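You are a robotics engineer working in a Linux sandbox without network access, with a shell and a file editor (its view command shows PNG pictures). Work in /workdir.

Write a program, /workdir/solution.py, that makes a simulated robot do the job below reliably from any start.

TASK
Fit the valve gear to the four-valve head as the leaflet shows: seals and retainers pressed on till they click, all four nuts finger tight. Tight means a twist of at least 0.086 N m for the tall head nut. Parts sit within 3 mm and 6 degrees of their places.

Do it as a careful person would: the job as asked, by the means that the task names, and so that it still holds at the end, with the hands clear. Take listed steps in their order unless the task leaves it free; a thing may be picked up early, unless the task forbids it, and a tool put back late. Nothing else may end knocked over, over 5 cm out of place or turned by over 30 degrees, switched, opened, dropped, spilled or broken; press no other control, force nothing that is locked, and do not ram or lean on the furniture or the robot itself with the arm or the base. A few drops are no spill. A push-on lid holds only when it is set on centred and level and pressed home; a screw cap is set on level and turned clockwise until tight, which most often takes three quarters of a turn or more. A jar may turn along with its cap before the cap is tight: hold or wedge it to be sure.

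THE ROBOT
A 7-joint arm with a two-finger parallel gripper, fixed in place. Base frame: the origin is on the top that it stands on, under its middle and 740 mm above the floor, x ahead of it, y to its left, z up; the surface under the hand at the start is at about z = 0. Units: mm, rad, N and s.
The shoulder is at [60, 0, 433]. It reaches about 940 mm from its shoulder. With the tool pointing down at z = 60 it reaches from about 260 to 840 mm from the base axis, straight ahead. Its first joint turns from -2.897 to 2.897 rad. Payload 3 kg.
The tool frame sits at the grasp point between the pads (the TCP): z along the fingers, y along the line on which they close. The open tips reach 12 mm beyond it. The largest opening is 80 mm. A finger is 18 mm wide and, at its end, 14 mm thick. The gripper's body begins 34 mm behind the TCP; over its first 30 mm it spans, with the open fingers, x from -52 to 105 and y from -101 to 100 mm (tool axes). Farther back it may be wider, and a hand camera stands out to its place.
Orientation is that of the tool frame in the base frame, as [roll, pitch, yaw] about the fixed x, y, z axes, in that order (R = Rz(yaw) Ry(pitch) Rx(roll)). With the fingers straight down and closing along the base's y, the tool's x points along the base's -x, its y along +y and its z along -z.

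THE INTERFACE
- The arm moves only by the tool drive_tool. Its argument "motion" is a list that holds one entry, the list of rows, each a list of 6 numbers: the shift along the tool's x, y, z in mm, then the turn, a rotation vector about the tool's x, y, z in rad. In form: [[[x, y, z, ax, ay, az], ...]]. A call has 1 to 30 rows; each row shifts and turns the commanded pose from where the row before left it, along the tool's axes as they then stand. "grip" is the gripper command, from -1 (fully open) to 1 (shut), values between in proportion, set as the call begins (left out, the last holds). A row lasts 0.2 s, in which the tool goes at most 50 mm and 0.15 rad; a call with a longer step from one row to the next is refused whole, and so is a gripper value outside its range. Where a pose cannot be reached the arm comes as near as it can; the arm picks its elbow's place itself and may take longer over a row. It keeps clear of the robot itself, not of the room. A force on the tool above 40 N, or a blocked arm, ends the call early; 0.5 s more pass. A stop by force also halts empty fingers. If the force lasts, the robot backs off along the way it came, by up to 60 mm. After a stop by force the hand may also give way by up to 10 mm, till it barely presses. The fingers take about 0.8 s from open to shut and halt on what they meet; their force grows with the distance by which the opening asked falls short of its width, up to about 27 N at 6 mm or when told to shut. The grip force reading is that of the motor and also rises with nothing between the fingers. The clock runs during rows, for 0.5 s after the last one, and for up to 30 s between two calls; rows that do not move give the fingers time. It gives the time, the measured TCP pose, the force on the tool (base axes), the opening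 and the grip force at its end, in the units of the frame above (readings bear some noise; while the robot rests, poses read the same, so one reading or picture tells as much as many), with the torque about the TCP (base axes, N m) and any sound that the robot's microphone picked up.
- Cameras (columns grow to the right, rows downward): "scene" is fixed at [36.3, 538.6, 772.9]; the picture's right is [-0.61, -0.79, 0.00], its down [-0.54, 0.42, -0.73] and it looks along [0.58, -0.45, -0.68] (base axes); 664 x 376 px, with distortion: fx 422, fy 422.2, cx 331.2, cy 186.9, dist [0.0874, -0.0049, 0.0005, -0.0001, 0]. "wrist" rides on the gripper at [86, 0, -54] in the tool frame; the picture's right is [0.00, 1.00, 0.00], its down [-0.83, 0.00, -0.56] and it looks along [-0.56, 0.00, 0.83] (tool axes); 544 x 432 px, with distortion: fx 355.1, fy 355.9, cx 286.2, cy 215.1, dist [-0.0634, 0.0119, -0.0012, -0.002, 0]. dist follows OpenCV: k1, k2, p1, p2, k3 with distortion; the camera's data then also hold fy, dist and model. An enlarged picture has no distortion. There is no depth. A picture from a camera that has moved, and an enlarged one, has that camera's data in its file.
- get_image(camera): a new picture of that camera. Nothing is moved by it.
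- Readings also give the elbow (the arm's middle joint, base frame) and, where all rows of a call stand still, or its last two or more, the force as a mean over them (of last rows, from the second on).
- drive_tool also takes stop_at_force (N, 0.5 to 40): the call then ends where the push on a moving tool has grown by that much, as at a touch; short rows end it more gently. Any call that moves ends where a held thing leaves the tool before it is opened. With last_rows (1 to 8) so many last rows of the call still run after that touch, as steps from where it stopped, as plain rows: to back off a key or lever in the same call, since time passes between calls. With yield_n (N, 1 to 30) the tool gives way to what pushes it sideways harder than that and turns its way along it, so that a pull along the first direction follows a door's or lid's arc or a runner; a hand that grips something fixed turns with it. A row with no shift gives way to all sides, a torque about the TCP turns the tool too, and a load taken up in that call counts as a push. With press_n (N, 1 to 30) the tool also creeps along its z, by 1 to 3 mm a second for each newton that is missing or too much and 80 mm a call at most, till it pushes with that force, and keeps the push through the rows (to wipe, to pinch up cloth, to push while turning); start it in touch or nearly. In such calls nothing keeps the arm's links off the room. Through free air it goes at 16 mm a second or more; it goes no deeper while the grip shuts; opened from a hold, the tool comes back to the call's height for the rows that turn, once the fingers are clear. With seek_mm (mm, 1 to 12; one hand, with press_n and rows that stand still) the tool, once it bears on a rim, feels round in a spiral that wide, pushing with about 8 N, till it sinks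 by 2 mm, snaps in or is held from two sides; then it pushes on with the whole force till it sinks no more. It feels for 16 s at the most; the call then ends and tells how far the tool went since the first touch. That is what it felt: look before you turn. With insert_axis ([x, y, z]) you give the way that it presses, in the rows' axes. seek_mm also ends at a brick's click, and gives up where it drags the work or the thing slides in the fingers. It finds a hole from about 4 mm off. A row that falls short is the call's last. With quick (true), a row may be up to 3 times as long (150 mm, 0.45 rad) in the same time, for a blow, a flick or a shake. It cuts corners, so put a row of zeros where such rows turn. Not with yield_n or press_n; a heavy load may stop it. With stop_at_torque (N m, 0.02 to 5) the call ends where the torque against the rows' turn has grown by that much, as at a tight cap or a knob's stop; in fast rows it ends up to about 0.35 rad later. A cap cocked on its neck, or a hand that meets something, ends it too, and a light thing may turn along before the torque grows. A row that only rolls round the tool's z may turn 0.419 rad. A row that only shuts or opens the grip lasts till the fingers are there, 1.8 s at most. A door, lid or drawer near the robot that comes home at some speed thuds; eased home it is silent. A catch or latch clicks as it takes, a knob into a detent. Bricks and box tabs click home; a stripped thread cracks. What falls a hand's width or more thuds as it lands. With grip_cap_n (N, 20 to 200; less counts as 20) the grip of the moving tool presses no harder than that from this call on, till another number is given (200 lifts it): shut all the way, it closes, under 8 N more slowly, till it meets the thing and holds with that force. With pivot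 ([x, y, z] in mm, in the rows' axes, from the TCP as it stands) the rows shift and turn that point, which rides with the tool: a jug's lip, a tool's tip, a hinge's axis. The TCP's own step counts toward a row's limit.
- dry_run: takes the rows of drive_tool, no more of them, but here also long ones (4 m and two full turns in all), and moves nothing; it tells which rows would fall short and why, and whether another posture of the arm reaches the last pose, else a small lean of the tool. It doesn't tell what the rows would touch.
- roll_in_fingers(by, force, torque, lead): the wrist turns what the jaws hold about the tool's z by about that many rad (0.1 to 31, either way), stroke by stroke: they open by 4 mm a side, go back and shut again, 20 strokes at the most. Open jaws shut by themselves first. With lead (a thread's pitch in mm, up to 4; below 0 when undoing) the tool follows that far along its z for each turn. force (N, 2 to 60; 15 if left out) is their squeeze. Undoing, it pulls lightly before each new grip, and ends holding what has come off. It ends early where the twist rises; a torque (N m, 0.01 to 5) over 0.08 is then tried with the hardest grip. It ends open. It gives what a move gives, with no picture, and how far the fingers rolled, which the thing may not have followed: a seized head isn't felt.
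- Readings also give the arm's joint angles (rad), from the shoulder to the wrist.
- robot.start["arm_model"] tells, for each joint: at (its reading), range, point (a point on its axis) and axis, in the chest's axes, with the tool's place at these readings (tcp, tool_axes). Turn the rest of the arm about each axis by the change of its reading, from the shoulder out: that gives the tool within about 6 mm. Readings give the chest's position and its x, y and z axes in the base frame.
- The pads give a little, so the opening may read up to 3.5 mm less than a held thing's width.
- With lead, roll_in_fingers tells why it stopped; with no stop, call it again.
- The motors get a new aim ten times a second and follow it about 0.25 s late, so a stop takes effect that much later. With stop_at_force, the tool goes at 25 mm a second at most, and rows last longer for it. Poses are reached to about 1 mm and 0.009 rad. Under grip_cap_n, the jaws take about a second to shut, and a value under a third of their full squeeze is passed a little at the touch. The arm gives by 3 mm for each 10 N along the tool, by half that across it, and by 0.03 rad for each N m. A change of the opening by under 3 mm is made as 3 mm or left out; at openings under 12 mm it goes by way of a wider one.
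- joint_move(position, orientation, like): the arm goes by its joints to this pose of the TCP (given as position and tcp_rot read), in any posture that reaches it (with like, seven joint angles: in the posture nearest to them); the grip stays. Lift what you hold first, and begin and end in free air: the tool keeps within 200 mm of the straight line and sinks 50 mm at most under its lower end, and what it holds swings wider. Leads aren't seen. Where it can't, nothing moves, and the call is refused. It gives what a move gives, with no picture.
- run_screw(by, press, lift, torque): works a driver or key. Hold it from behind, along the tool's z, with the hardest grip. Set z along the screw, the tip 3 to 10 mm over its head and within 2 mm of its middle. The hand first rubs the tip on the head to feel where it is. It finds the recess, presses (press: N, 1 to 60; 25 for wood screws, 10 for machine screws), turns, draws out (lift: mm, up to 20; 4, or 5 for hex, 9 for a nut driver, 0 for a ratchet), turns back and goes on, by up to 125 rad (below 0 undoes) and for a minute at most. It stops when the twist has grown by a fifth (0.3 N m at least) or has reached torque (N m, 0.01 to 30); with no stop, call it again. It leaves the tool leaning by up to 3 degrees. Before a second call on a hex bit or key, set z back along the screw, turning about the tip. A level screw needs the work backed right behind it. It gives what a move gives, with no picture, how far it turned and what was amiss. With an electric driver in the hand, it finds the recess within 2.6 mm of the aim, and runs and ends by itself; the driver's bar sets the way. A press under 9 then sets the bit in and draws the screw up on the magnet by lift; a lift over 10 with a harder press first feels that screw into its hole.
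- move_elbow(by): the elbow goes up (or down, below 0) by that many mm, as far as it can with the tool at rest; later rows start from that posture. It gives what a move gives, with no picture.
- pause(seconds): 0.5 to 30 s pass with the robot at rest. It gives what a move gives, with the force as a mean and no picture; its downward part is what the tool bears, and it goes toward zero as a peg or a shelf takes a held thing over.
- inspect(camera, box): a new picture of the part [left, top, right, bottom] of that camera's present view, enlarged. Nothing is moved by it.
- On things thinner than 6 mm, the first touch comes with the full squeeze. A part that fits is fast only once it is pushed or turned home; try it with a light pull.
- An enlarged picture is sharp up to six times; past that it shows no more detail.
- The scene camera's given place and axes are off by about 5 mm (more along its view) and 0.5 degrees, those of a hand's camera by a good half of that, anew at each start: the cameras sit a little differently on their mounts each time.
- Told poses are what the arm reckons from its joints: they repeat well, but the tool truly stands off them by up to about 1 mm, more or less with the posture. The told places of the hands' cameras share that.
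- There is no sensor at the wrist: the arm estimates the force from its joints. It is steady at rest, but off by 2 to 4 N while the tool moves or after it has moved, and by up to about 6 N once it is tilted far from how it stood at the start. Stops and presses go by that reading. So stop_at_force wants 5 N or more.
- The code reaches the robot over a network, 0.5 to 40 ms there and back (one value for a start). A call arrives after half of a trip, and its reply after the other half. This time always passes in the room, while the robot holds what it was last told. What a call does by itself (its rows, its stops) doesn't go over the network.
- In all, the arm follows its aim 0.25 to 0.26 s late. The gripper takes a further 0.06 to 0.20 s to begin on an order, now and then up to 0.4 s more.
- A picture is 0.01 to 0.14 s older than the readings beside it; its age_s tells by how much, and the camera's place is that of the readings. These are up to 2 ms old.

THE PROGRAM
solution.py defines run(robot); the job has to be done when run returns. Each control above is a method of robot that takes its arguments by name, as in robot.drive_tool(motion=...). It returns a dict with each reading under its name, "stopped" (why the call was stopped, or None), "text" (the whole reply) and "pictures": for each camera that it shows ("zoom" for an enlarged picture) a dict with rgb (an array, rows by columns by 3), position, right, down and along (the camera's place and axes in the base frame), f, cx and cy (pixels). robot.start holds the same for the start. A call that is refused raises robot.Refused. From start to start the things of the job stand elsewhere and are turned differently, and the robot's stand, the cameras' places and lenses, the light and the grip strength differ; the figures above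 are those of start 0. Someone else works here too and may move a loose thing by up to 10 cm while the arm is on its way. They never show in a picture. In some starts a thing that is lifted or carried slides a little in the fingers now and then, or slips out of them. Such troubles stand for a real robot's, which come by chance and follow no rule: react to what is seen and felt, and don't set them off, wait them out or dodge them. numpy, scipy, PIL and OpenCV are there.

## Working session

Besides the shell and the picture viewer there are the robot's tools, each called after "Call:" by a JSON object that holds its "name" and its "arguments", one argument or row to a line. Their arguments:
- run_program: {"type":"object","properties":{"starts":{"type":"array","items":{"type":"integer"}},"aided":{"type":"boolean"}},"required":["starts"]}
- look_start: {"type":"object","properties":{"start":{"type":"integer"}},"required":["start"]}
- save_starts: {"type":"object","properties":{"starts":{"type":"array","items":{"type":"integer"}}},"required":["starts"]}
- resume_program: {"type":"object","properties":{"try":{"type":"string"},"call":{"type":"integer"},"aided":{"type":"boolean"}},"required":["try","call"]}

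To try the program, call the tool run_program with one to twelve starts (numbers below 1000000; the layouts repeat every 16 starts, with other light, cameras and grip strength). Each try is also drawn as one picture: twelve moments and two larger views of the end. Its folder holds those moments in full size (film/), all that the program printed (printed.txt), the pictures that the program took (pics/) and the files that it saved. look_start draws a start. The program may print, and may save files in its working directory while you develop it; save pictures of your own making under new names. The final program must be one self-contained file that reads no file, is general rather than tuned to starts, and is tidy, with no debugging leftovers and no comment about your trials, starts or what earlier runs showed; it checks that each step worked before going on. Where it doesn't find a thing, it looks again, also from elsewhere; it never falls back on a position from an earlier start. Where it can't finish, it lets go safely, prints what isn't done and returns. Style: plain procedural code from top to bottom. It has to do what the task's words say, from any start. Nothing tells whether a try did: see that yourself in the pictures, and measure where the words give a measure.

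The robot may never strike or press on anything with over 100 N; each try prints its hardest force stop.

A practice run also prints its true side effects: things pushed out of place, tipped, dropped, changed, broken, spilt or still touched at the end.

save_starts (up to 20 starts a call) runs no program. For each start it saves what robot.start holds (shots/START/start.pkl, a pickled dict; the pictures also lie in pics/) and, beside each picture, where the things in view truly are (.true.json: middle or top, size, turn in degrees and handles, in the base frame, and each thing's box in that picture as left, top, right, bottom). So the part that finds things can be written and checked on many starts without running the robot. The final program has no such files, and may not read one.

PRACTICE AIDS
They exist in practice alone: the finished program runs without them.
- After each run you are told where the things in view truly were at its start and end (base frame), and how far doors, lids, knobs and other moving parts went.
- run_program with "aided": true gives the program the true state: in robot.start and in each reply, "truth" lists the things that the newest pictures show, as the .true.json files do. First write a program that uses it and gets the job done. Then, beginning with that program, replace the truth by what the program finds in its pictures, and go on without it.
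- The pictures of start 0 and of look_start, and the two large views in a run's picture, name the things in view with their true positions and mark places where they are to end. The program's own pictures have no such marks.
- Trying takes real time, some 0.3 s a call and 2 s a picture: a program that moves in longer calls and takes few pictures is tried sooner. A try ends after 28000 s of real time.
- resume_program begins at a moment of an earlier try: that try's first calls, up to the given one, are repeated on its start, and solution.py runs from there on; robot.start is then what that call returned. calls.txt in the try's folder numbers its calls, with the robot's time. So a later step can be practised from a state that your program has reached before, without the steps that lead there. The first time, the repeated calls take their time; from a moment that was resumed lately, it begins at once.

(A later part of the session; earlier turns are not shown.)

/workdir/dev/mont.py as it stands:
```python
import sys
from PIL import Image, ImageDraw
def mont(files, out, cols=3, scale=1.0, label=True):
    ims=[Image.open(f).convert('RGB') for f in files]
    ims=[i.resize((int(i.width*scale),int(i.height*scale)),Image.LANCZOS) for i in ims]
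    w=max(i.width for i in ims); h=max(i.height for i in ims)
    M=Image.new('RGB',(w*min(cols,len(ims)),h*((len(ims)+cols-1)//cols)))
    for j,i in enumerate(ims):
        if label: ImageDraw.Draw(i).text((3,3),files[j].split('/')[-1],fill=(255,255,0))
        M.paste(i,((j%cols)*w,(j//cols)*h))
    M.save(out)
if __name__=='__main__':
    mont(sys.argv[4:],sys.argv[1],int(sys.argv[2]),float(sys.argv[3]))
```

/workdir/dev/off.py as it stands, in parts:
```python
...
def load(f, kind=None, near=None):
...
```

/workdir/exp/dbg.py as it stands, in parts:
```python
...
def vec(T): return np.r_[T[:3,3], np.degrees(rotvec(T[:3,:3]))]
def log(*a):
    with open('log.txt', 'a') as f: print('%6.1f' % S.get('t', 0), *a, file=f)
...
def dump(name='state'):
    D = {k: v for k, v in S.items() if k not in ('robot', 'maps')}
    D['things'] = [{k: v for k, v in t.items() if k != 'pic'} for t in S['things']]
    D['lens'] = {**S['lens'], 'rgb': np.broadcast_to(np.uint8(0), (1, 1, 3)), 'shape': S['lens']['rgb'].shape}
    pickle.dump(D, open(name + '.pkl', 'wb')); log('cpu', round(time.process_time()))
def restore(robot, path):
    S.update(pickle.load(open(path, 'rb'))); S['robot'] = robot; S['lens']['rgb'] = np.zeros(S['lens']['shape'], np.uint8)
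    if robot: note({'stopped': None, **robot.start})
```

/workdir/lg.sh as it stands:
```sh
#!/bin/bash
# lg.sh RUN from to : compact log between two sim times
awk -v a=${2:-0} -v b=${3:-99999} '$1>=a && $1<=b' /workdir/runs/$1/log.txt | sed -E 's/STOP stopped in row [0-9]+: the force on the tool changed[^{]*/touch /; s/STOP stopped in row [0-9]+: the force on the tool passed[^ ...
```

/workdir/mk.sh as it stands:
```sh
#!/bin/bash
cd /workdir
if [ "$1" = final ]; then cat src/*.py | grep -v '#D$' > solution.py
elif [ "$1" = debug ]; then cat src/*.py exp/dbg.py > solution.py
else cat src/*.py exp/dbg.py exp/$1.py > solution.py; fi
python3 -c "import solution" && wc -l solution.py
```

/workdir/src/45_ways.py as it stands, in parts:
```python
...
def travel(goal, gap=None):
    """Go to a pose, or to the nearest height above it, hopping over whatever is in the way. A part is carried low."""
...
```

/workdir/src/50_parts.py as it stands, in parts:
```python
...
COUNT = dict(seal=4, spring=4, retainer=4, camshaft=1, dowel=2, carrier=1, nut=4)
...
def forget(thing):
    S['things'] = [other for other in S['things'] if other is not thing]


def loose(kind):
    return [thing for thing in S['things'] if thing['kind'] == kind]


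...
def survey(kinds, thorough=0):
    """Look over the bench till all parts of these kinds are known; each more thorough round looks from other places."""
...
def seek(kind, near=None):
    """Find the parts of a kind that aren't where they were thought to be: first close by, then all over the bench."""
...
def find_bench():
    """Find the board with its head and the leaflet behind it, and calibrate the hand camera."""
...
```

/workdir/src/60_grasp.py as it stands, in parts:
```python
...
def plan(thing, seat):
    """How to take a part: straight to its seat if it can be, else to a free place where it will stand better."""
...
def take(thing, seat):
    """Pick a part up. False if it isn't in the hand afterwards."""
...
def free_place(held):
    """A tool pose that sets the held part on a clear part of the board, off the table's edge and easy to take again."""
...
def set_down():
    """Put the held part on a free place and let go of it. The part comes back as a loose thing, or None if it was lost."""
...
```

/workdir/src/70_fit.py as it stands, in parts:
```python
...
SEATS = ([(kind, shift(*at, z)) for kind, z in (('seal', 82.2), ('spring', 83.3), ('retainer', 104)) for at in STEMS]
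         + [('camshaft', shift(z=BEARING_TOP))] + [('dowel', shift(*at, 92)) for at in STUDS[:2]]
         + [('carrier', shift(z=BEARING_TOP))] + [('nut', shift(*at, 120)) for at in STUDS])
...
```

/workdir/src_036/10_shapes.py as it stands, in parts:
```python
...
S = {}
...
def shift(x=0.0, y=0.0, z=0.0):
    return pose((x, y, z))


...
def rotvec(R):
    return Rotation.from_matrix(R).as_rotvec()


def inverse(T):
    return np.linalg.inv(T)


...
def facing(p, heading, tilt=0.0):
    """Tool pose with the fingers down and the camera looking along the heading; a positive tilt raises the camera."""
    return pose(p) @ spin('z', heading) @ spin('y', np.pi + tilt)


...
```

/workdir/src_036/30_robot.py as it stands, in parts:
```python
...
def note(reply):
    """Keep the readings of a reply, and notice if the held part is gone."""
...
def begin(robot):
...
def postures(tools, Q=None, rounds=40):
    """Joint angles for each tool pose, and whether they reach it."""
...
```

```bash
cd /workdir; grep -n '=====' runs/038_start70/log.txt; cat runs/038_start70/printed.txt | tail -20; T=$(grep '===== carrier' runs/038_start70/log.txt | awk '{print $1}'); ./lg.sh 038_start70 $T 99999 170 | head -90
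```

```text
48: 123.4 ===== spring [33.  15.  83.3]
71: 203.5 ===== spring [-33.  -15.   83.3]
110: 331.5 ===== retainer [ 33.  15. 104.]
125: 367.6 ===== retainer [-33. -15. 104.]
142: 406.5 ===== camshaft [ 0.  0. 89.]
158: 501.6 ===== dowel [23. 44. 92.]
175: 555.5 ===== dowel [-23. -44.  92.]
300:1043.4 ===== carrier [ 0.  0. 89.]
failed carrier
[] 1517.5
1043.4 ===== carrier [ 0. 0. 89.]
1046.0 head 0.81 [-0.34 0.11 -0.12]
1046.0 seen 0.77 [ 0.34 0.4 0.03 0.13 0.83 -0.07]
1049.9 examine carrier 444 0.84 [247.24 -36.86 7.37] [-0.01 -0.41 0.24] 8
1049.9 plan 4.88 width 17.1 tool z [-0.18 -0.23 -0.96] G [-14.37 0. 39.81] set 25
1058.6 hover 0.82 [-0.41 -0.16 -0.72] 8
1064.3 ! p [245.1 -38.9 51.2] F [-1.6 -0.8 3.2] gap 25.7 touch 
1066.5 miss [ 1.24 0.14 -1.99 -0.23 -0.02 0.03]
1067.4 gap 17.8 of 17.1
1068.5 place [195.7 -80.57 11.35 0. 0. 30.03]
1073.5 swing True [ 0.94 0.9 -0.65 2.08 -2.86 -0.57 2.05] [ 0.41 0.51 -0.14 2.54 -0.76 0.44 -0.28]
1074.4 resync [-38.81 4.48 135.83 1.94 -0.75 2.49]
1074.4 place [195.7 -80.57 11.35 0. 0. 15.03]
1080.2 resync [-36.07 -25.18 -28.46 13.39 -8.75 0.95]
1080.2 swing True [ 1.08 0.94 -0.8 2. -2.62 -0.57 2.08] [ 0.36 0.52 -0.1 2.51 -0.55 0.5 -0.24]
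1081.1 resync [-34.13 27.9 117.93 -0.14 -0.42 -0.01]
1081.1 place [-164.31 -50.69 11.35 0. 0. -44.97]
1086.0 resync [-60.67 232.13 -49.31 40.05 -44.08 -31.59]
1086.0 swing True [ 0.81 1.41 -1.16 1.38 -2. -0.58 2.07] [-0.29 1.02 -0.02 1.4 -0.12 1.15 -0.23]
1087.5 resync [11.31 38.76 51.13 0.3 -0.67 -0.42]
1100.1 ! p [725.2 24.3 12.1] F [ 1.2 -3. 0.4] gap 24.7 {'heard': 'thud'}
1105.8 resync [-49.83 44.95 25.66 30.8 -68.27 -50.84]
1105.8 swing True [ 0.75 1.54 -1.23 1.26 -1.55 -0.4 2.06] [-0.04 1.06 0.03 1.1 0.17 1.34 0.43]
1113.5 examine carrier -265 0.16 [728.6 -10.9 -1.33] [-28.46 -30.97 17.52] 4
1118.6 examine carrier -223 0.15 [807.45 24.43 -0.38] [50.39 4.36 18.47] 5
1118.6 SEEK carrier [757.06 20.07 -18.85] 1 1
1122.3 big carrier -73 0.18 [641.27 -20.61 -1.07 -0.21 -0.48 135.04]
1127.1 big carrier -109 0.19 [593.69 -2.71 13.47 2.15 -10.83 44.69]
1141.2 big carrier -111 0.0 [515.09 -83.42 16.66 3.66 3.3 47.81]
1156.6 big carrier -81 0.33 [534.43 -44.39 20.37 5.02 -9.34 135.12]
1156.6 big carrier -106 0.25 [571.89 -15.33 -4.48 0.76 -5.94 44.84]
1168.0 big carrier -121 0.2 [595.47 -1.98 6.19 3.26 -8.52 44.96]
1222.3 big carrier -108 0.33 [536.25 -45.88 10.3 3.71 -12.13 135.33]
1296.6 big carrier -78 0.15 [618.3 -4.21 1.78 2.81 4.43 134.92]
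1301.5 big carrier -78 0.16 [596.41 17.69 3.97 4.31 3.29 134.93]
1327.2 big carrier -109 0.22 [ 806.13 -238.69 11.71 5.24 2.3 44.91]
1327.2 SEEK carrier None 1 1
1355.5 big carrier -59 0.18 [585.73 4.03 13.35 0.26 -10.03 44.61]
1355.5 big carrier -98 0.24 [570.82 -16.07 -4.55 1.29 -5.58 44.96]
1355.5 big carrier -121 0.16 [634.67 -19.58 3.01 -1.43 -5.79 134.92]
1365.7 big carrier -92 0.15 [629. -13.47 2.25 -5.32 -3.63 134.76]
1486.9 big carrier -73 0.17 [660.11 7.72 -0.23 7.6 -8. 45.25]
1491.9 big carrier -73 0.16 [596.92 17.75 4.84 4.33 2.41 134.77]
```

```bash
cd /workdir; awk '{print}' runs/038_start70/calls.txt | head -5; grep -n '' runs/038_start70/calls.txt | awk -F'[ ,:]+' '{print}' | grep -E ' 10[4-9][0-9]\.| 110[0-9]\.' | cut -c1-260 | head -60; python3 - <<'E'
import pickle, numpy as np
np.set_printoptions(precision=2, suppress=True)
D = pickle.load(open('runs/038_start70/survey.pkl','rb'))
print(D['arm']['range']); print(D['head']); print(D['arm']['axis'])
E
grep -h SLIP runs/03[3-8]*/log.txt | wc -l; grep -c 'swing True' runs/03[3-8]*/log.txt | grep -v ':0'
```

```text
1 1.1 s drive_tool
2 7.4 s drive_tool
3 7.5 s inspect
4 7.5 s inspect
5 7.8 s inspect
535:535 1040.0 s drive_tool
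536:536 1040.0 s inspect
537:537 1042.7 s drive_tool
538:538 1043.4 s drive_tool
539:539 1043.4 s inspect
540:540 1046.0 s drive_tool
541:541 1046.0 s inspect
542:542 1046.2 s inspect
543:543 1049.9 s drive_tool
544:544 1049.9 s inspect
545:545 1058.6 s drive_tool
546:546 1058.6 s inspect
547:547 1064.3 s drive_tool
548:548 1066.5 s drive_tool
549:549 1067.4 s drive_tool
550:550 1068.5 s drive_tool
551:551 1070.2 s drive_tool
552:552 1073.5 s drive_tool
553:553 1074.4 s drive_tool
554:554 1080.2 s drive_tool
555:555 1081.1 s drive_tool
556:556 1085.0 s drive_tool
557:557 1086.0 s drive_tool
558:558 1087.5 s drive_tool
559:559 1094.1 s drive_tool
560:560 1100.1 s drive_tool
561:561 1101.5 s drive_tool
562:562 1102.8 s drive_tool
563:563 1104.0 s drive_tool
564:564 1105.8 s drive_tool
565:565 1108.5 s drive_tool
[[-2.86  2.86]
 [-1.73  1.73]
 [-2.86  2.86]
 [ 0.1   3.04]
 [-2.86  2.86]
 [-0.58  3.12]
 [-3.65  2.08]]
[[  -0.71   -0.71   -0.    495.14]
 [   0.71   -0.71    0.   -126.67]
 [  -0.      0.      1.      0.32]
 [   0.      0.      0.      1.  ]]
[[ 0.    0.    1.  ]
 [-0.57  0.82  0.  ]
 [ 0.11  0.08  0.99]
 [-0.57  0.82 -0.  ]
 [ 0.5   0.34 -0.8 ]
 [-0.57  0.82 -0.  ]
 [-0.   -0.   -1.  ]]
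52
runs/036_start71/log.txt:1
runs/038_start70/log.txt:4
```

```bash
cd /workdir; for f in runs/0[23][0-9]*/log.txt; do awk -v f=$f '/=====/{k=$3} /SLIP/{print substr(f,6,12), k, $0}' $f; done | cut -c1-120
```

```text
028_start0/l spring  555.9 SLIP since 4.2 at [-64.28 -16.61 135.33]
031_start11/ spring  614.8 SLIP since 4.2 at [-173.88    0.58   67.49]
031_start4/l nut 1174.5 SLIP since 8.8 at [ 182.71 -101.9    72.31]
031_start4/l nut 1534.3 SLIP since 5.5 at [  9.24 -73.22 133.37]
031_start5/l spring  463.7 SLIP since 4.6 at [-215.01   83.51   68.79]
031_start5/l spring  508.8 SLIP since 2.5 at [-182.52  -17.02   67.49]
031_start7/l retainer  693.6 SLIP since 4.8 at [-68.4  -45.26 122.04]
031_start7/l nut 1527.6 SLIP since 5.0 at [ 181.56 -115.05   78.  ]
033_start16/ carrier 1035.1 SLIP since 1.4 at [-208.51   -6.44   26.03]
033_start17/ retainer  642.7 SLIP since 4.7 at [-44.09 -37.49 137.58]
033_start18/ spring  492.9 SLIP since 3.4 at [-126.77    2.35   83.67]
033_start18/ camshaft  915.0 SLIP since 10.4 at [  5.1   37.57 146.96]
033_start18/ camshaft 1073.5 SLIP since 1.1 at [224.98  67.08  40.69]
033_start21/ seal  134.4 SLIP since 15.4 at [ 33.18 -15.03  88.99]
033_start21/ seal  399.9 SLIP since 4.9 at [-306.72   16.28   58.31]
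033_start21/ spring  531.7 SLIP since 1.4 at [-161.67  -59.9    42.65]
033_start21/ spring  742.4 SLIP since 2.2 at [-163.81    9.04   42.77]
033_start21/ spring  832.7 SLIP since 4.3 at [-163.24    9.16   66.65]
033_start21/ spring  903.3 SLIP since 4.5 at [-223.01   23.49   67.43]
033_start21/ nut 2205.3 SLIP since 2.8 at [ -97.57 -130.25   42.85]
033_start22/ camshaft  790.8 SLIP since 1.3 at [372.76 -48.16  34.32]
033_start23/ seal  339.6 SLIP since 13.8 at [-32.22 -15.08  88.09]
033_start26/ spring  510.7 SLIP since 2.7 at [-381.83  110.69   64.84]
033_start26/ nut 1784.9 SLIP since 5.7 at [237.92  62.15  44.71]
033_start27/ spring  392.2 SLIP since 4.5 at [-179.62   23.44   66.59]
033_start27/ retainer  667.5 SLIP since 6.3 at [-71.79  15.28 118.15]
033_start28/ seal  162.0 SLIP since 16.0 at [33.77 15.86 96.51]
033_start28/ seal  362.2 SLIP since 8.6 at [ 34.04 -15.04  90.74]
033_start28/ seal  480.9 SLIP since 19.9 at [-32.14 -15.1   94.45]
033_start28/ seal  592.9 SLIP since 12.9 at [-32.17 -14.86  95.  ]
034_start36/ camshaft 1360.8 SLIP since 3.1 at [142.58 181.31  90.33]
034_start36/ camshaft 1784.0 SLIP since 5.7 at [-214.21    2.53   85.33]
034_start42/ camshaft  502.1 SLIP since 3.5 at [148.84  33.43  93.46]
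034_start44/ seal  200.2 SLIP since 4.7 at [-74.39 -39.54 109.78]
034_start44/ camshaft  512.6 SLIP since 5.5 at [316.78 -66.06  69.77]
034_start51/ seal  855.3 SLIP since 4.2 at [-61.42  40.85 128.56]
035_start22/ seal 1017.1 SLIP since 21.4 at [-209.64   70.76   57.95]
035_start22/ seal 1101.8 SLIP since 23.6 at [ 87.33 -47.54  95.08]
035_start36/ seal  264.4 SLIP since 2.4 at [238.94 -65.69  57.47]
035_start39/ seal  229.6 SLIP since 4.7 at [122.91 -65.31  83.96]
035_start51/ seal  701.8 SLIP since 2.6 at [-210.32   71.33   57.54]
035_start51/ seal  909.9 SLIP since 13.9 at [212.17 -80.47  57.32]
035_start52/ seal  288.6 SLIP since 2.7 at [-164.63   52.8    57.23]
035_start52/ seal  359.1 SLIP since 4.3 at [146.45 -68.14  80.65]
036_start64/ seal  289.5 SLIP since 8.8 at [-166.79  -31.81   57.52]
036_start64/ seal  329.6 SLIP since 4.9 at [-165.4   -15.87   74.9 ]
036_start64/ spring  448.4 SLIP since 3.9 at [  2.56 -43.49 147.06]
036_start64/ spring  652.0 SLIP since 2.8 at [-160.69 -169.74   66.61]
036_start68/ seal  134.2 SLIP since 4.6 at [-99.82 107.34  73.05]
036_start68/ seal  204.3 SLIP since 7.9 at [-173.89  -23.47   83.26]
036_start70/ spring  471.6 SLIP since 6.5 at [-165.74   55.32   42.99]
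036_start70/ spring  492.4 SLIP since 1.7 at [-164.9    55.35   42.65]
036_start73/ retainer  743.0 SLIP since 2.6 at [195.92 -94.24  56.81]
036_start73/ camshaft 1029.6 SLIP since 6.9 at [210.28 -72.52  71.13]
036_start74/ nut 2337.2 SLIP since 3.8 at [135.77  57.89 110.05]
036_start74/ nut 2367.9 SLIP since 3.0 at [180.92  10.52  58.66]
038_start68/ camshaft  323.0 SLIP since 7.6 at [  0.55  -0.54 147.5 ]
038_start70/ spring  155.0 SLIP since 2.5 at [-126.73   87.53   83.57]
038_start74/ carrier  626.8 SLIP since 5.6 at [ 74.7    0.81 130.19]
038_start76/ spring  149.8 SLIP since 6.7 at [ 33.06  15.39 149.35]
```

```bash
cd /workdir; ls runs/038_start68 | sed -n '1,200p' | grep -E 'd03[0-9]{2}_.*jpg'; ls runs/038_start68 | grep -v '^d0' ; ls runs/033_start18 | grep -E 'd09[0-9]{2}_.*jpg' | head; python3 dev/mont.py /tmp/m.png 2 1.0 $(ls runs/038_start68/d03[2-6]*wide.jpg | head -4)
```

```text
d0303_060_ex_camshaft_68.jpg
d0312_061_hov_camshaft_74.jpg
d0321_062_in_camshaft_69.jpg
d0330_063_wide.jpg
d0330_064_big_camshaft_29.jpg
d0344_065_wide.jpg
d0344_066_big_camshaft_22.jpg
d0344_067_big_camshaft_12.jpg
d0353_068_wide.jpg
d0358_069_wide.jpg
d0358_070_big_camshaft_24.jpg
d0374_071_wide.jpg
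d0374_072_big_camshaft_20.jpg
d0387_073_wide.jpg
d0387_074_big_camshaft_28.jpg
d0387_075_big_camshaft_22.jpg
calls.txt
film
film.png
log.txt
pics
printed.txt
solution.py
survey.pkl
d0907_118_in_camshaft_73.jpg
d0920_119_wide.jpg
d0920_120_big_camshaft_27.jpg
d0932_121_wide.jpg
d0932_122_big_camshaft_0.jpg
d0932_123_big_camshaft_17.jpg
d0940_124_wide.jpg
d0940_125_big_camshaft_76.jpg
d0950_126_ex_camshaft_77.jpg
d0959_127_hov_camshaft_80.jpg
```

View /tmp/m.png

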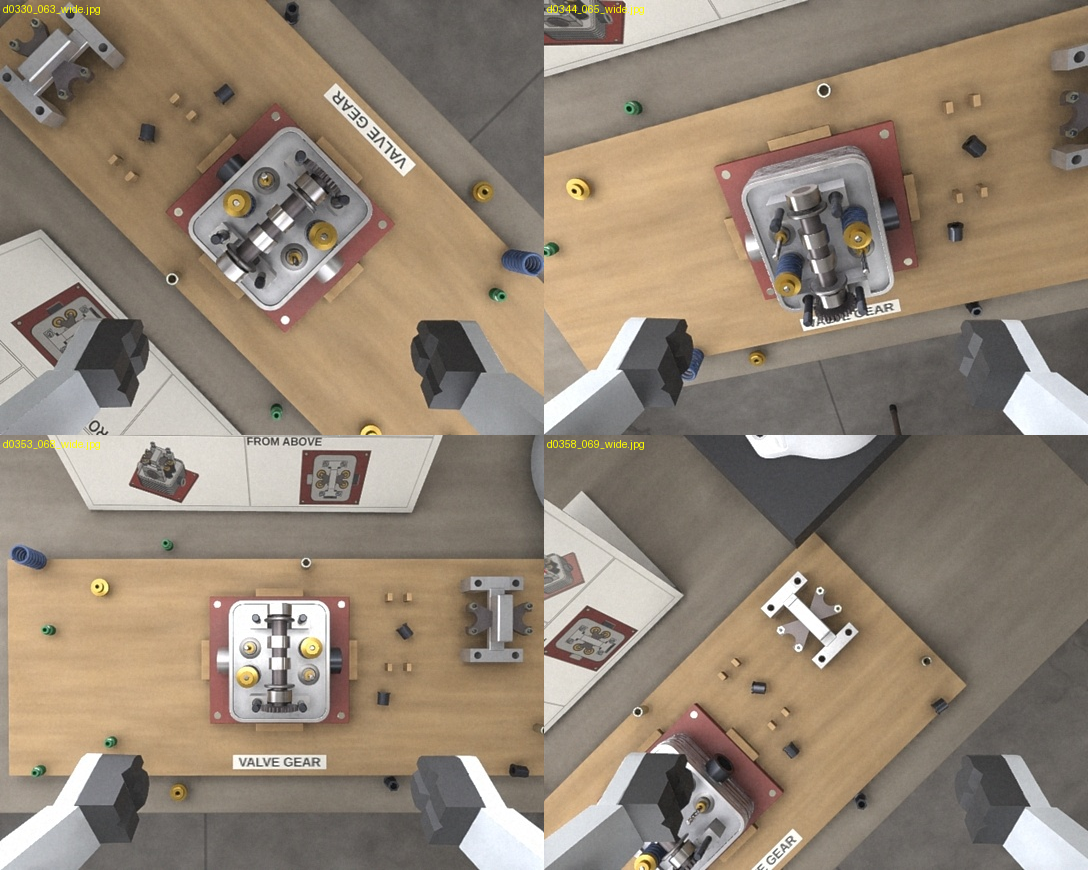

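```bash
cd /workdir; grep -E 'big carrier' runs/038_start70/log.txt | head -3; ./lg.sh 038_start70 555 1044 140 | grep -v spot | cut -c1-140 | head -120
```

```text
  10.4   big carrier -4 0.78 [247.26 -36.45   7.12  -3.04  -9.81 142.45]
1122.3   big carrier -73 0.18 [641.27 -20.61  -1.07  -0.21  -0.48 135.04]
1127.1   big carrier -109 0.19 [593.69  -2.71  13.47   2.15 -10.83  44.69]
 555.5 ===== dowel [-23. -44. 92.]
 559.2 examine dowel 6 0.0 [ 419.74 -171.72 18. ] [ 3.94 -0.76 -5. ] 90
 568.6 examine dowel 10 0.0 [ 417.24 -172.16 18. ] [ 1.43 -1.21 -5. ] 90
 568.6 SEEK dowel [ 415.8 -170.96 23. ] 1 0
 666.5 examine dowel 13 0.0 [ 537.36 -174.73 28.15] [ 13.21 12.27 -45.04] 90
 671.3 examine dowel 2 0.17 [ 548.82 -178.43 28.15] [ 24.67 8.56 -45.04] 90
 671.3 SEEK dowel [ 524.15 -187. 73.19] 1 -2
 695.5 examine dowel -16 0.0 [ 538.86 -170.15 30.15] [-7.28 -4.96 2. ] 0
 704.9 examine dowel -10 0.0 [ 532.27 -168.62 30.15] [-13.87 -3.44 2. ] 0
 704.9 SEEK dowel [ 546.13 -165.19 28.15] 1 -3
 758.9 examine dowel -1 0.34 [ 535.41 -175.25 28.15] [-10.66 10.39 -0.55] 90
 763.8 examine dowel 12 0.0 [ 542.82 -176.07 28.15] [-3.24 9.57 -0.55] 90
 763.8 SEEK dowel [ 546.06 -185.64 28.7 ] 1 -3
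 824.8 examine dowel 2 0.42 [ 501.47 -235.65 28.15] [ 2.2 -1.3 0. ] 90
 831.4 examine dowel 18 0.42 [ 500.22 -232.96 28.15] [ 0.95 1.39 -0. ] 90
 831.4 SEEK dowel [ 499.26 -234.34 28.15] 1 -2
 875.4 examine dowel 2 0.07 [ 533.07 -178.58 30.15] [-13.76 -11.62 2. ] 0
 885.2 examine dowel -16 0.23 [ 544.23 -179.8 30.15] [ -2.6 -12.83 2. ] 0
 885.2 SEEK dowel [ 546.83 -166.97 28.15] 1 -3
 889.0 swing False [-1.3 0.37 0.91 2.24 -0.73 0.63 -1.95] [-0.36 0.22 -0.03 2.28 -0.24 0.5 -2.29]
 935.1 examine dowel 3 0.0 [ 462.29 -183.24 72.65] [10.24 0.72 0. ] 90
 940.1 examine dowel 2 0.62 [ 435.64 -175.75 72.67] [-16.42 8.21 0.02] 94
 940.1 plan 5.23 width 12.0 tool z [ 0.54 0.53 -0.65] G [ 0. -0. 9.] set 45
 951.2 hover 0.0 [389.07 389.86 -64.67] 0
 951.2 AIM FAILED
 959.1 examine dowel 14 0.41 [ 601.76 -132.14 28.15] [2.14 1.59 0. ] 90
 968.6 examine dowel 5 0.33 [ 606.47 -136.02 28.15] [ 6.84 -2.29 -0. ] 90
 968.6 SEEK dowel [ 599.63 -133.73 28.15] 0 -2
 987.4 examine dowel 15 0.45 [ 385.63 -122. 28.15] [-0.98 -0.3 -0. ] 90
 995.5 examine dowel 6 0.38 [ 383.21 -118.73 28.15] [-3.4 2.96 -0. ] 90
 995.5 SEEK dowel [ 386.61 -121.7 28.15] 0 -1
1003.4 examine dowel 58 0.86 [368.15 235.31 8. ] [-0.66 0.15 0. ] 0
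1003.4 plan 0.01 width 12 tool z [-0. -0. -1.] G [ 0. -0. 15.] direct
1007.4 hover 0.88 [-0.58 0.25 0. ] 0
1017.1 miss [-0.14 -0.19 -0.3 0.21 -0.17 -0.06]
1018.2 gap 10.6 of 12
1019.5 inhand 0.8 [-0.07 0.17 -0.15] [-0.21 0.21 -0. ]
1025.4 head 0.81 [-0.37 -0.34 0.09]
1025.4 inhand 0.91 [-0.03 -0.01 0.02] [-0.22 0.17 -0. ]
1030.0 lower -0.4 F 1.0 miss [-0.03 -0.01]
1031.8 before
1031.8 seen 0.68 [-0.15 -0.2 3. 0.01 -0.01 -1.36]
1035.8 ! p [ 540.6 -113.3 117.4] F [-2.3 -1.2 0.4] gap 15.6 touch 
1037.0 lower 3.5 F 2.6 miss [ 0.09 -0.27]
1038.3 press 7 0.8 F 22.3
1040.0 after
1040.0 seen 0.69 [-0.1 -0.15 1.76 0. -0.01 -0.19]
1043.4 ===== carrier [ 0. 0. 89.]
```

```bash
cd /workdir/dev; cat off.py; cat > t_q6.py <<'E'
from off import *
restore(None, '/workdir/runs/038_start70/survey.pkl')
for z in (30, 100, 250):
    for r in (230, 250, 280, 320, 400, 500):
        out = []
        for t in (-0.3, 0, 0.3, 0.6):
            T = facing((r, 0, z), 0, t)
            Q, ok = postures(T)
            out.append('%5.2f/%4.2f%s' % (Q[0][5], Q[0][3], ' ' if ok[0] else '!'))
        print(z, r, *out)
print(facing((0,0,0),0,0.3))
import pickle
for f in sorted(glob.glob('/workdir/runs/038_start70/d10[45]*carrier*.pkl')):
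    p, _ = pickle.load(open(f, 'rb'))
    print(f[-30:], vec(p['tool']), postures(p['tool']))
E
python3 t_q6.py
```

```text
"""offline helpers: load saved debug pictures into the program's state"""
import sys, glob, pickle, os, re
sys.path.insert(0, '/workdir')
import numpy as np, cv2
import solution as P
from solution import *
P.log = lambda *a: None
P.save = lambda *a, **k: None
TRUTH = pickle.load(open('/workdir/data/truth.pkl', 'rb'))
NAMES = {'valve spring':'spring','camshaft':'camshaft','hollow dowel':'dowel','rocker carrier':'carrier','stem seal':'seal','spring retainer':'retainer','tall head nut':'nut'}
_cur = [None]
def state(run, name='survey'):
    restore(None, '/workdir/runs/%s/%s.pkl' % (run, name)); _cur[0] = run
def load(f, kind=None, near=None):
    run = f.split('/')[-2]
    if _cur[0] != run: state(run)
    d, poses = pickle.load(open(f, 'rb'))
    S.update({k: v for k, v in d['state'].items() if v is not None}); S['gap'] = d['gap']; S['tool'] = d['tool']
    S['things'] = [dict(kind=k, T=T, share=1, tries=0) for k, T in d['things']]
    S['held'] = d['held'] and dict(kind=d['held'][0], G=d['held'][1])
    pic = dict(rgb=cv2.imdecode(d['jpg'], 1), f=d['f'], c=d['c'], T=d['T'], tool=d['tool'], screens=placed(hand_solids(d['gap']), d['tool']))
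    return pic, poses
def nearest(kind, p, within=30):
    c = [t for t in S['things'] if t['kind'] == kind and np.linalg.norm(t['T'][:3, 3] - p) < within]
    return min(c, key=lambda t: np.linalg.norm(t['T'][:3, 3] - p)) if c else None
def truth(f, kind, p):
    s = int(re.search(r'start(\d+)', f).group(1)) % 16
    c = [t for t in TRUTH[s] if NAMES.get(t['name']) == kind]
    return min(c, key=lambda t: np.linalg.norm(np.array(t['centre']) - p)) if c else None
def sheet(ims, cols=4, scale=0.7, out='/tmp/m.png'):
    ims = [cv2.resize(i, None, fx=scale, fy=scale, interpolation=cv2.INTER_AREA) for i in ims]
    h, w = max(i.shape[0] for i in ims), max(i.shape[1] for i in ims)
    M = np.zeros((h * ((len(ims) + cols - 1) // cols), w * min(cols, len(ims)), 3), np.uint8)
    for j, i in enumerate(ims): M[j // cols * h:j // cols * h + i.shape[0], j % cols * w:j % cols * w + i.shape[1]] = i
    cv2.imwrite(out, M[..., ::-1])
def label(im, text):
    im = im.copy(); cv2.putText(im, text, (4, 20), 0, 0.6, (255, 255, 0), 2); return im
30 230 -0.50/2.96! -0.50/2.96! -0.20/2.96!  0.29/2.83 
30 250 -0.50/2.96! -0.50/2.96! -0.14/2.94   0.35/2.78 
30 280 -0.50/2.96! -0.50/2.96! -0.05/2.87   0.42/2.70 
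30 320 -0.50/2.96! -0.46/2.89   0.06/2.78   0.52/2.59 
30 400 -0.50/2.78! -0.23/2.71   0.26/2.56   0.70/2.36 
30 500 -0.48/2.53   0.01/2.43   0.47/2.25   0.92/2.01 
100 230 -0.50/2.96!  1.39/2.96!  0.23/2.96!  0.50/2.95 
100 250 -0.50/2.96! -0.34/2.96!  0.15/2.96!  0.54/2.89 
100 280 -0.50/2.96! -0.33/2.96!  0.17/2.96!  0.60/2.81 
100 320 -0.50/2.96! -0.25/2.96!  0.26/2.89   0.68/2.69 
100 400 -0.50/2.92! -0.06/2.82   0.41/2.66   0.83/2.44 
100 500 -0.36/2.65   0.14/2.53   0.59/2.33   1.02/2.09 
250 230  1.37/2.96!  1.49/2.96!  1.18/2.96!  1.16/2.96!
250 250  1.30/2.96!  1.43/2.96!  1.02/2.96!  1.14/2.96!
250 280  1.20/2.96!  1.52/2.96!  0.90/2.96!  1.13/2.87 
250 320  1.08/2.96!  0.62/2.96!  0.85/2.95   1.14/2.75 
250 400  0.05/2.96!  0.48/2.91   0.86/2.70   1.19/2.49 
250 500  0.07/2.78   0.53/2.60   0.93/2.38   1.30/2.14 
[[-0.96  0.   -0.3   0.  ]
 [ 0.    1.    0.    0.  ]
 [ 0.3   0.   -0.96  0.  ]
 [ 0.    0.    0.    1.  ]]
70/d1049_218_ex_carrier_83.pkl [ 313.95  -56.55  163.09  -17.57 -133.19   -7.28] (array([[-0.23,  0.26,  0.  ,  2.6 ,  0.02,  1.08,  0.01]]), array([ True]))
0/d1058_219_hov_carrier_81.pkl [ 246.38  -38.6    78.65   72.77 -147.17   10.91] (array([[ 0.07,  0.44, -0.34,  2.87, -1.74,  0.13,  0.57]]), array([ True]))
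```

```bash
cd /workdir
cat > exp/flip.py <<'E'

_drive = drive
def drive(*goals, step=40.0, turn=0.14, gap=None, **options):
    if len(goals) > 3:
        way = [S['aim'], *goals]
        way = way[::int(np.ceil(len(way) / 29))] + [way[-1]]
        rows = [[float(v) for v in (*D[:3, 3], *rotvec(D[:3, :3]))] for D in (inverse(A) @ B for A, B in zip(way, way[1:]))]
        r = S['robot'].dry_run(motion=[rows])
        log('DRY', {k: v for k, v in r.items() if k != 'pictures'})
    ok = _drive(*goals, step=step, turn=turn, gap=gap, **options)
    log('    q', S['joints'], S['tool'][:3, 3])
    return ok

def swing(goal, joints):
    orientation = Rotation.from_matrix(goal[:3, :3]).as_euler('xyz').tolist()
    try:
        why = note(S['robot'].joint_move(position=goal[:3, 3].tolist(), orientation=orientation, like=joints.tolist()))['stopped']
    except S['robot'].Refused as e:
        log('REFUSED', e); raise
    S['aim'] = S['tool'] if why else goal
    log('    swung q', S['joints'])
    return not why

def run(robot):
    begin(robot)
    find_bench()
    survey(list(COUNT))
    seek('carrier')
    dump('survey')
    try:
        if take(loose('carrier')[0], dict(SEATS)['carrier']):
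            dump('held')
            set_down()
    except robot.Refused:
        pass
E
./mk.sh flip
```

```text
1939 solution.py
```

Call:
{"name": "run_program", "arguments": {
  "starts": [70]
}}

```text
start 70: the program ran to its end; ended at 115 s after 75 calls; force stops 0; side effects: none; picture: runs/039_start70/film.png
truly, at the start (base frame, mm): valve spring middle [560.0, 4.0, 29.0], turned 57.0 degrees; valve spring middle [523.0, -279.0, 29.0], turned 17.0 degrees; valve spring middle [660.0, -447.0, 29.0], turned -63.0 degrees; valve spring middle [725.0, -239.0, 29.0], turned -58.0 degrees; camshaft middle [269.0, 167.0, 22.0], turned 40.0 degrees; hollow dowel middle [468.0, 47.0, 20.0], turned 82.0 degrees; hollow dowel middle [368.0, 236.0, 8.0], turned -93.0 degrees; rocker carrier middle [245.0, -39.0, 27.0], turned -37.0 degrees; stem seal middle [639.0, -295.0, 18.0], turned 31.0 degrees; spring retainer middle [545.0, 51.0, 8.0], turned -50.0 degrees; stem seal middle [510.0, -319.0, 18.0], turned -3.0 degrees; spring retainer middle [558.0, -364.0, 18.0], turned 113.0 degrees; stem seal middle [618.0, -10.0, 6.0], turned 6.0 degrees; spring retainer middle [641.0, -198.0, 18.0], turned 174.0 degrees; stem seal middle [476.0, -258.0, 18.0], turned -180.0 degrees; spring retainer middle [607.0, -396.0, 18.0], turned 79.0 degrees
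truly, at the end (base frame, mm): valve spring middle [560.0, 4.0, 29.0], turned 57.0 degrees; valve spring middle [523.0, -279.0, 29.0], turned 17.0 degrees; valve spring middle [660.0, -447.0, 29.0], turned -63.0 degrees; valve spring middle [725.0, -239.0, 29.0], turned -58.0 degrees; camshaft middle [269.0, 167.0, 22.0], turned 40.0 degrees; hollow dowel middle [468.0, 47.0, 20.0], turned 82.0 degrees; hollow dowel middle [368.0, 236.0, 8.0], turned -93.0 degrees; rocker carrier middle [245.0, -39.0, 27.0], turned -37.0 degrees; stem seal middle [639.0, -295.0, 18.0], turned 31.0 degrees; spring retainer middle [545.0, 51.0, 8.0], turned -50.0 degrees; stem seal middle [510.0, -319.0, 18.0], turned -3.0 degrees; spring retainer middle [558.0, -364.0, 18.0], turned 113.0 degrees; stem seal middle [618.0, -10.0, 6.0], turned 6.0 degrees; spring retainer middle [641.0, -198.0, 18.0], turned 174.0 degrees; stem seal middle [476.0, -258.0, 18.0], turned -180.0 degrees; spring retainer middle [607.0, -396.0, 18.0], turned 79.0 degrees
```

```bash
cd /workdir; grep -v spot runs/039_start70/log.txt | tail -32 | cut -c1-700
```

```text
   1.1     q [ 0.6  -0.04  0.01  2.29  0.    0.9   0.6 ] [478.8 288.7 369.6]
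   1.1 DRY {'stopped': None, 'text': 'every row is in reach', 'every row is in reach': ''}
   7.0     q [ 0.07  0.26 -0.37  1.74  0.07  1.75 -0.05] [ 542.1 -124.9  419.1]
   7.0 bench True [ 495.25 -126.73    0.53   -0.03    0.01  134.96] [-0.33 -1.58 -0.78 -0.16  0.04 -0.03]
   7.0 leaflet [-89.07 210.32  -0.55   0.    -0.03   7.06]
   7.0 DRY {'stopped': None, 'text': 'every row is in reach', 'every row is in reach': ''}
   9.8     q [ 0.09  0.26 -0.34  1.91 -0.06  1.56 -0.24] [ 526.4 -133.3  358.6]
   9.8   big carrier 0 0.78 [247.22 -36.44   7.33  -3.01  -9.85 142.43]
   9.8   big camshaft -62 0.15 [ 631.12 -387.35   31.26  -73.97   -7.46  160.12]
   9.8   big camshaft -75 0.22 [ 307.87  116.38   38.36   -5.    -22.11 -143.66]
   9.8 DRY {'stopped': None, 'text': 'every row is in reach', 'every row is in reach': ''}
  56.5     q [ 0.3  -0.31 -0.19  2.56  0.02  1.47  0.13] [349.7  43.8 358.3]
  56.5   big camshaft 6 0.65 [266.46 170.24  22.82  -6.03 -14.97  38.78]
  56.5 DRY {'stopped': None, 'text': 'every row is in reach', 'every row is in reach': ''}
  85.2     q [-0.24  0.47 -0.5   1.72  0.91  1.14  1.21] [ 638.  -338.4  358. ]
  85.2 SEEK carrier None 0 0
  85.2 cpu 78
  85.2 DRY {'stopped': None, 'text': 'every row is in reach', 'every row is in reach': ''}
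  99.3     q [ 0.06  0.28 -0.27  2.6   0.11  1.09 -0.07] [313.5 -57.1 162. ]
  99.3   examine carrier 454 0.84 [247.21 -37.07   7.32] [-0.01 -0.62 -0.01] 8
  99.3   plan 4.88 width 17.1 tool z [-0.18 -0.24 -0.96] G [-14.37   0.    39.81] set 25
  99.3 DRY {'stopped': None, 'text': 'every row is in reach', 'every row is in reach': ''}
 107.3     q [ 0.34  0.52 -0.56  2.83 -1.85  0.    0.75] [245.6 -38.6  78.5]
 107.3   hover 0.78 [-0.57 -0.22 -0.89] 8
 112.0     q [ 0.26  0.55 -0.48  2.79 -1.92  0.03  0.83] [245.4 -38.7  69. ]
 112.0     ! p [245.3 -38.8  51.4] F [-0.5 -1.4  2.2] gap 24.7 STOP stopped in row 7: the force on the tool changed by as much as was asked; the commanded pose now lies on the row's line, as far along as the tool got 
 114.1     q [ 0.14  0.6  -0.35  2.74 -2.02  0.07  0.94] [245.3 -38.8  51.4]
 114.1   miss [ 0.89  0.08 -2.53  0.11 -0.18  0.03]
 114.1   TAKE FAILED
 115.2     q [ 0.37  0.49 -0.59  2.86 -1.77 -0.    0.66] [245.1 -38.5  83.5]
```

```bash
cd /workdir; tail -4 runs/039_start70/calls.txt; cp runs/039_start70/survey.pkl data/s039.pkl; python3 - <<'E'
s = open('exp/flip.py').read()
s = s[:s.index('def run(robot)')].replace("log('REFUSED', e); raise", "log('REFUSED', e); return False") + '''def run(robot):
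    restore(robot, '/workdir/data/s039.pkl')
    S['aim'] = S['tool']
    thing = loose('carrier')[0]
    way = plan(thing, dict(SEATS)['carrier'])
    S['held'] = {**thing, **way, 'G': inverse(way['H']), 'empty': -1}
    S['lifted'] = 0
    forget(thing)
    goal = free_place(S['held'])
    log('place', vec(goal), postures(goal))
    ok = travel(shift(z=35) @ goal)
    log('travel', ok, S['joints'], vec(S['tool']))
    if not ok:
        for z in (0, 60, 120, 200):
            over = shift(z=z) @ S['tool']
            Q, fine = postures(over)
            log('try', z, Q, fine, swing(over, Q[0]))
'''
open('exp/flip2.py', 'w').write(s)
E
./mk.sh flip2
```

```text
72 107.3 s inspect
73 112.0 s drive_tool
74 114.1 s drive_tool
75 115.2 s drive_tool
1944 solution.py
```

Call:
{"name": "resume_program", "arguments": {
  "try": "039_start70",
  "call": 75
}}

```text
start 70: the program ran to its end; ended at 129 s after 9 calls; force stops 1, the hardest at 51 N; side effects: none; picture: runs/040_start70/film.png
truly, at the start (base frame, mm): valve spring middle [560.0, 4.0, 29.0], turned 57.0 degrees; valve spring middle [523.0, -279.0, 29.0], turned 17.0 degrees; valve spring middle [660.0, -447.0, 29.0], turned -63.0 degrees; valve spring middle [725.0, -239.0, 29.0], turned -58.0 degrees; camshaft middle [269.0, 167.0, 22.0], turned 40.0 degrees; hollow dowel middle [468.0, 47.0, 20.0], turned 82.0 degrees; hollow dowel middle [368.0, 236.0, 8.0], turned -93.0 degrees; rocker carrier middle [245.0, -39.0, 27.0], turned -37.0 degrees; stem seal middle [639.0, -295.0, 18.0], turned 31.0 degrees; spring retainer middle [545.0, 51.0, 8.0], turned -50.0 degrees; stem seal middle [510.0, -319.0, 18.0], turned -3.0 degrees; spring retainer middle [558.0, -364.0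, 18.0], turned 113.0 degrees; stem seal middle [618.0, -10.0, 6.0], turned 6.0 degrees; spring retainer middle [641.0, -198.0, 18.0], turned 174.0 degrees; stem seal middle [476.0, -258.0, 18.0], turned -180.0 degrees; spring retainer middle [607.0, -396.0, 18.0], turned 79.0 degrees
truly, at the end (base frame, mm): valve spring middle [560.0, 4.0, 29.0], turned 57.0 degrees; valve spring middle [523.0, -279.0, 29.0], turned 17.0 degrees; valve spring middle [660.0, -447.0, 29.0], turned -63.0 degrees; valve spring middle [725.0, -239.0, 29.0], turned -58.0 degrees; camshaft middle [269.0, 167.0, 23.0], turned 40.0 degrees; hollow dowel middle [468.0, 47.0, 20.0], turned 82.0 degrees; hollow dowel middle [368.0, 236.0, 8.0], turned -93.0 degrees; rocker carrier middle [246.0, -39.0, 27.0], turned -37.0 degrees; stem seal middle [639.0, -295.0, 18.0], turned 31.0 degrees; spring retainer middle [545.0, 51.0, 8.0], turned -50.0 degrees; stem seal middle [510.0, -319.0, 18.0], turned -3.0 degrees; spring retainer middle [558.0, -364.0, 18.0], turned 113.0 degrees; stem seal middle [618.0, -10.0, 6.0], turned 6.0 degrees; spring retainer middle [641.0, -198.0, 18.0], turned 174.0 degrees; stem seal middle [476.0, -258.0, 18.0], turned -180.0 degrees; spring retainer middle [607.0, -396.0, 18.0], turned 79.0 degrees
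```

```bash
cd /workdir; cat runs/040_start70/log.txt | cut -c1-900
```

```text
 115.2 place [ 712.69 -310.97   54.16   78.71 -136.34   17.45] (array([[-0.3 ,  1.19, -0.09,  1.18, -0.45,  0.91, -1.09]]), array([ True]))
 117.2     q [ 0.72  0.59 -0.86  2.79 -2.06 -0.21  1.05] [244.9 -39.  102.2]
 117.2 DRY {'stopped': None, 'text': 'would fall short: row 12, 13, 14, 15, 16, 17, 18, 19, 20, 21, 22, 23, 24, 25, 26, 27, 28 (row 12: joint 5, 6 at its end (1 is at the shoulder); short by 21.0 mm and 0.017 rad; another posture of the arm reaches the last pose)', 'would fall short': 'row 12, 13, 14, 15, 16, 17, 18, 19, 20, 21, 22, 23, 24, 25, 26, 27, 28 (row 12: joint 5, 6 at its end (1 is at the shoulder); short by 21.0 mm and 0.017 rad; another posture of the arm reaches the last pose)'}
 120.1     resync [ 22.31 232.1  -77.69  16.67   6.05   2.9 ]
 120.1     q [ 0.63  1.01 -0.96  1.85 -2.86 -0.57  1.83] [ 518.  -184.   176.6]
 120.1     swing True [ 0.63  1.01 -0.96  1.85 -2.86 -0.57  1.83] [-0.3   1.1  -0.08  1.25 -0.45  0.93 -1.1 ]
 120.8     resync [-33.39  18.89  53.34   0.06  -0.03  -0.09]
 120.8     q [ 0.64  0.99 -0.97  1.86 -2.86 -0.57  1.82] [ 517.4 -183.5  184.3]
 120.8     ! p [ 621.6 -158.8  135. ] F [ 0.4 -1.   0. ] gap 24.7 STOP the force on the tool passed its limit at 51 N (the readings are from after the stop); the commanded pose is now the measured one 
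 122.8     swung q [ 0.45  0.95 -0.79  1.74 -2.55 -0.29  1.38]
 122.8 travel False [ 0.45  0.95 -0.79  1.74 -2.55 -0.29  1.38] [ 621.6  -158.8   135.   -101.07  139.41  -50.12]
 125.4     swung q [ 0.22  0.69 -0.57  2.1  -1.43  0.03  0.01]
 125.4 try 0 [[ 0.23  0.7  -0.58  2.1  -1.42  0.02  0.  ]] [ True] True
 126.5     swung q [ 0.01  0.47 -0.34  2.19 -1.32  0.19 -0.24]
 126.5 try 60 [[ 0.01  0.47 -0.34  2.19 -1.33  0.19 -0.23]] [ True] True
 127.8     swung q [-0.16  0.16 -0.12  2.29 -0.96  0.38 -0.67]
 127.8 try 120 [[-0.16  0.16 -0.12  2.3  -0.96  0.38 -0.67]] [ True] True
 129.3     swung q [-0.13 -0.14 -0.07  2.15 -0.55  0.77 -1.12]
 129.3 try 200 [[-0.17 -0.14 -0.04  2.15 -0.54  0.76 -1.13]] [ True] True
```

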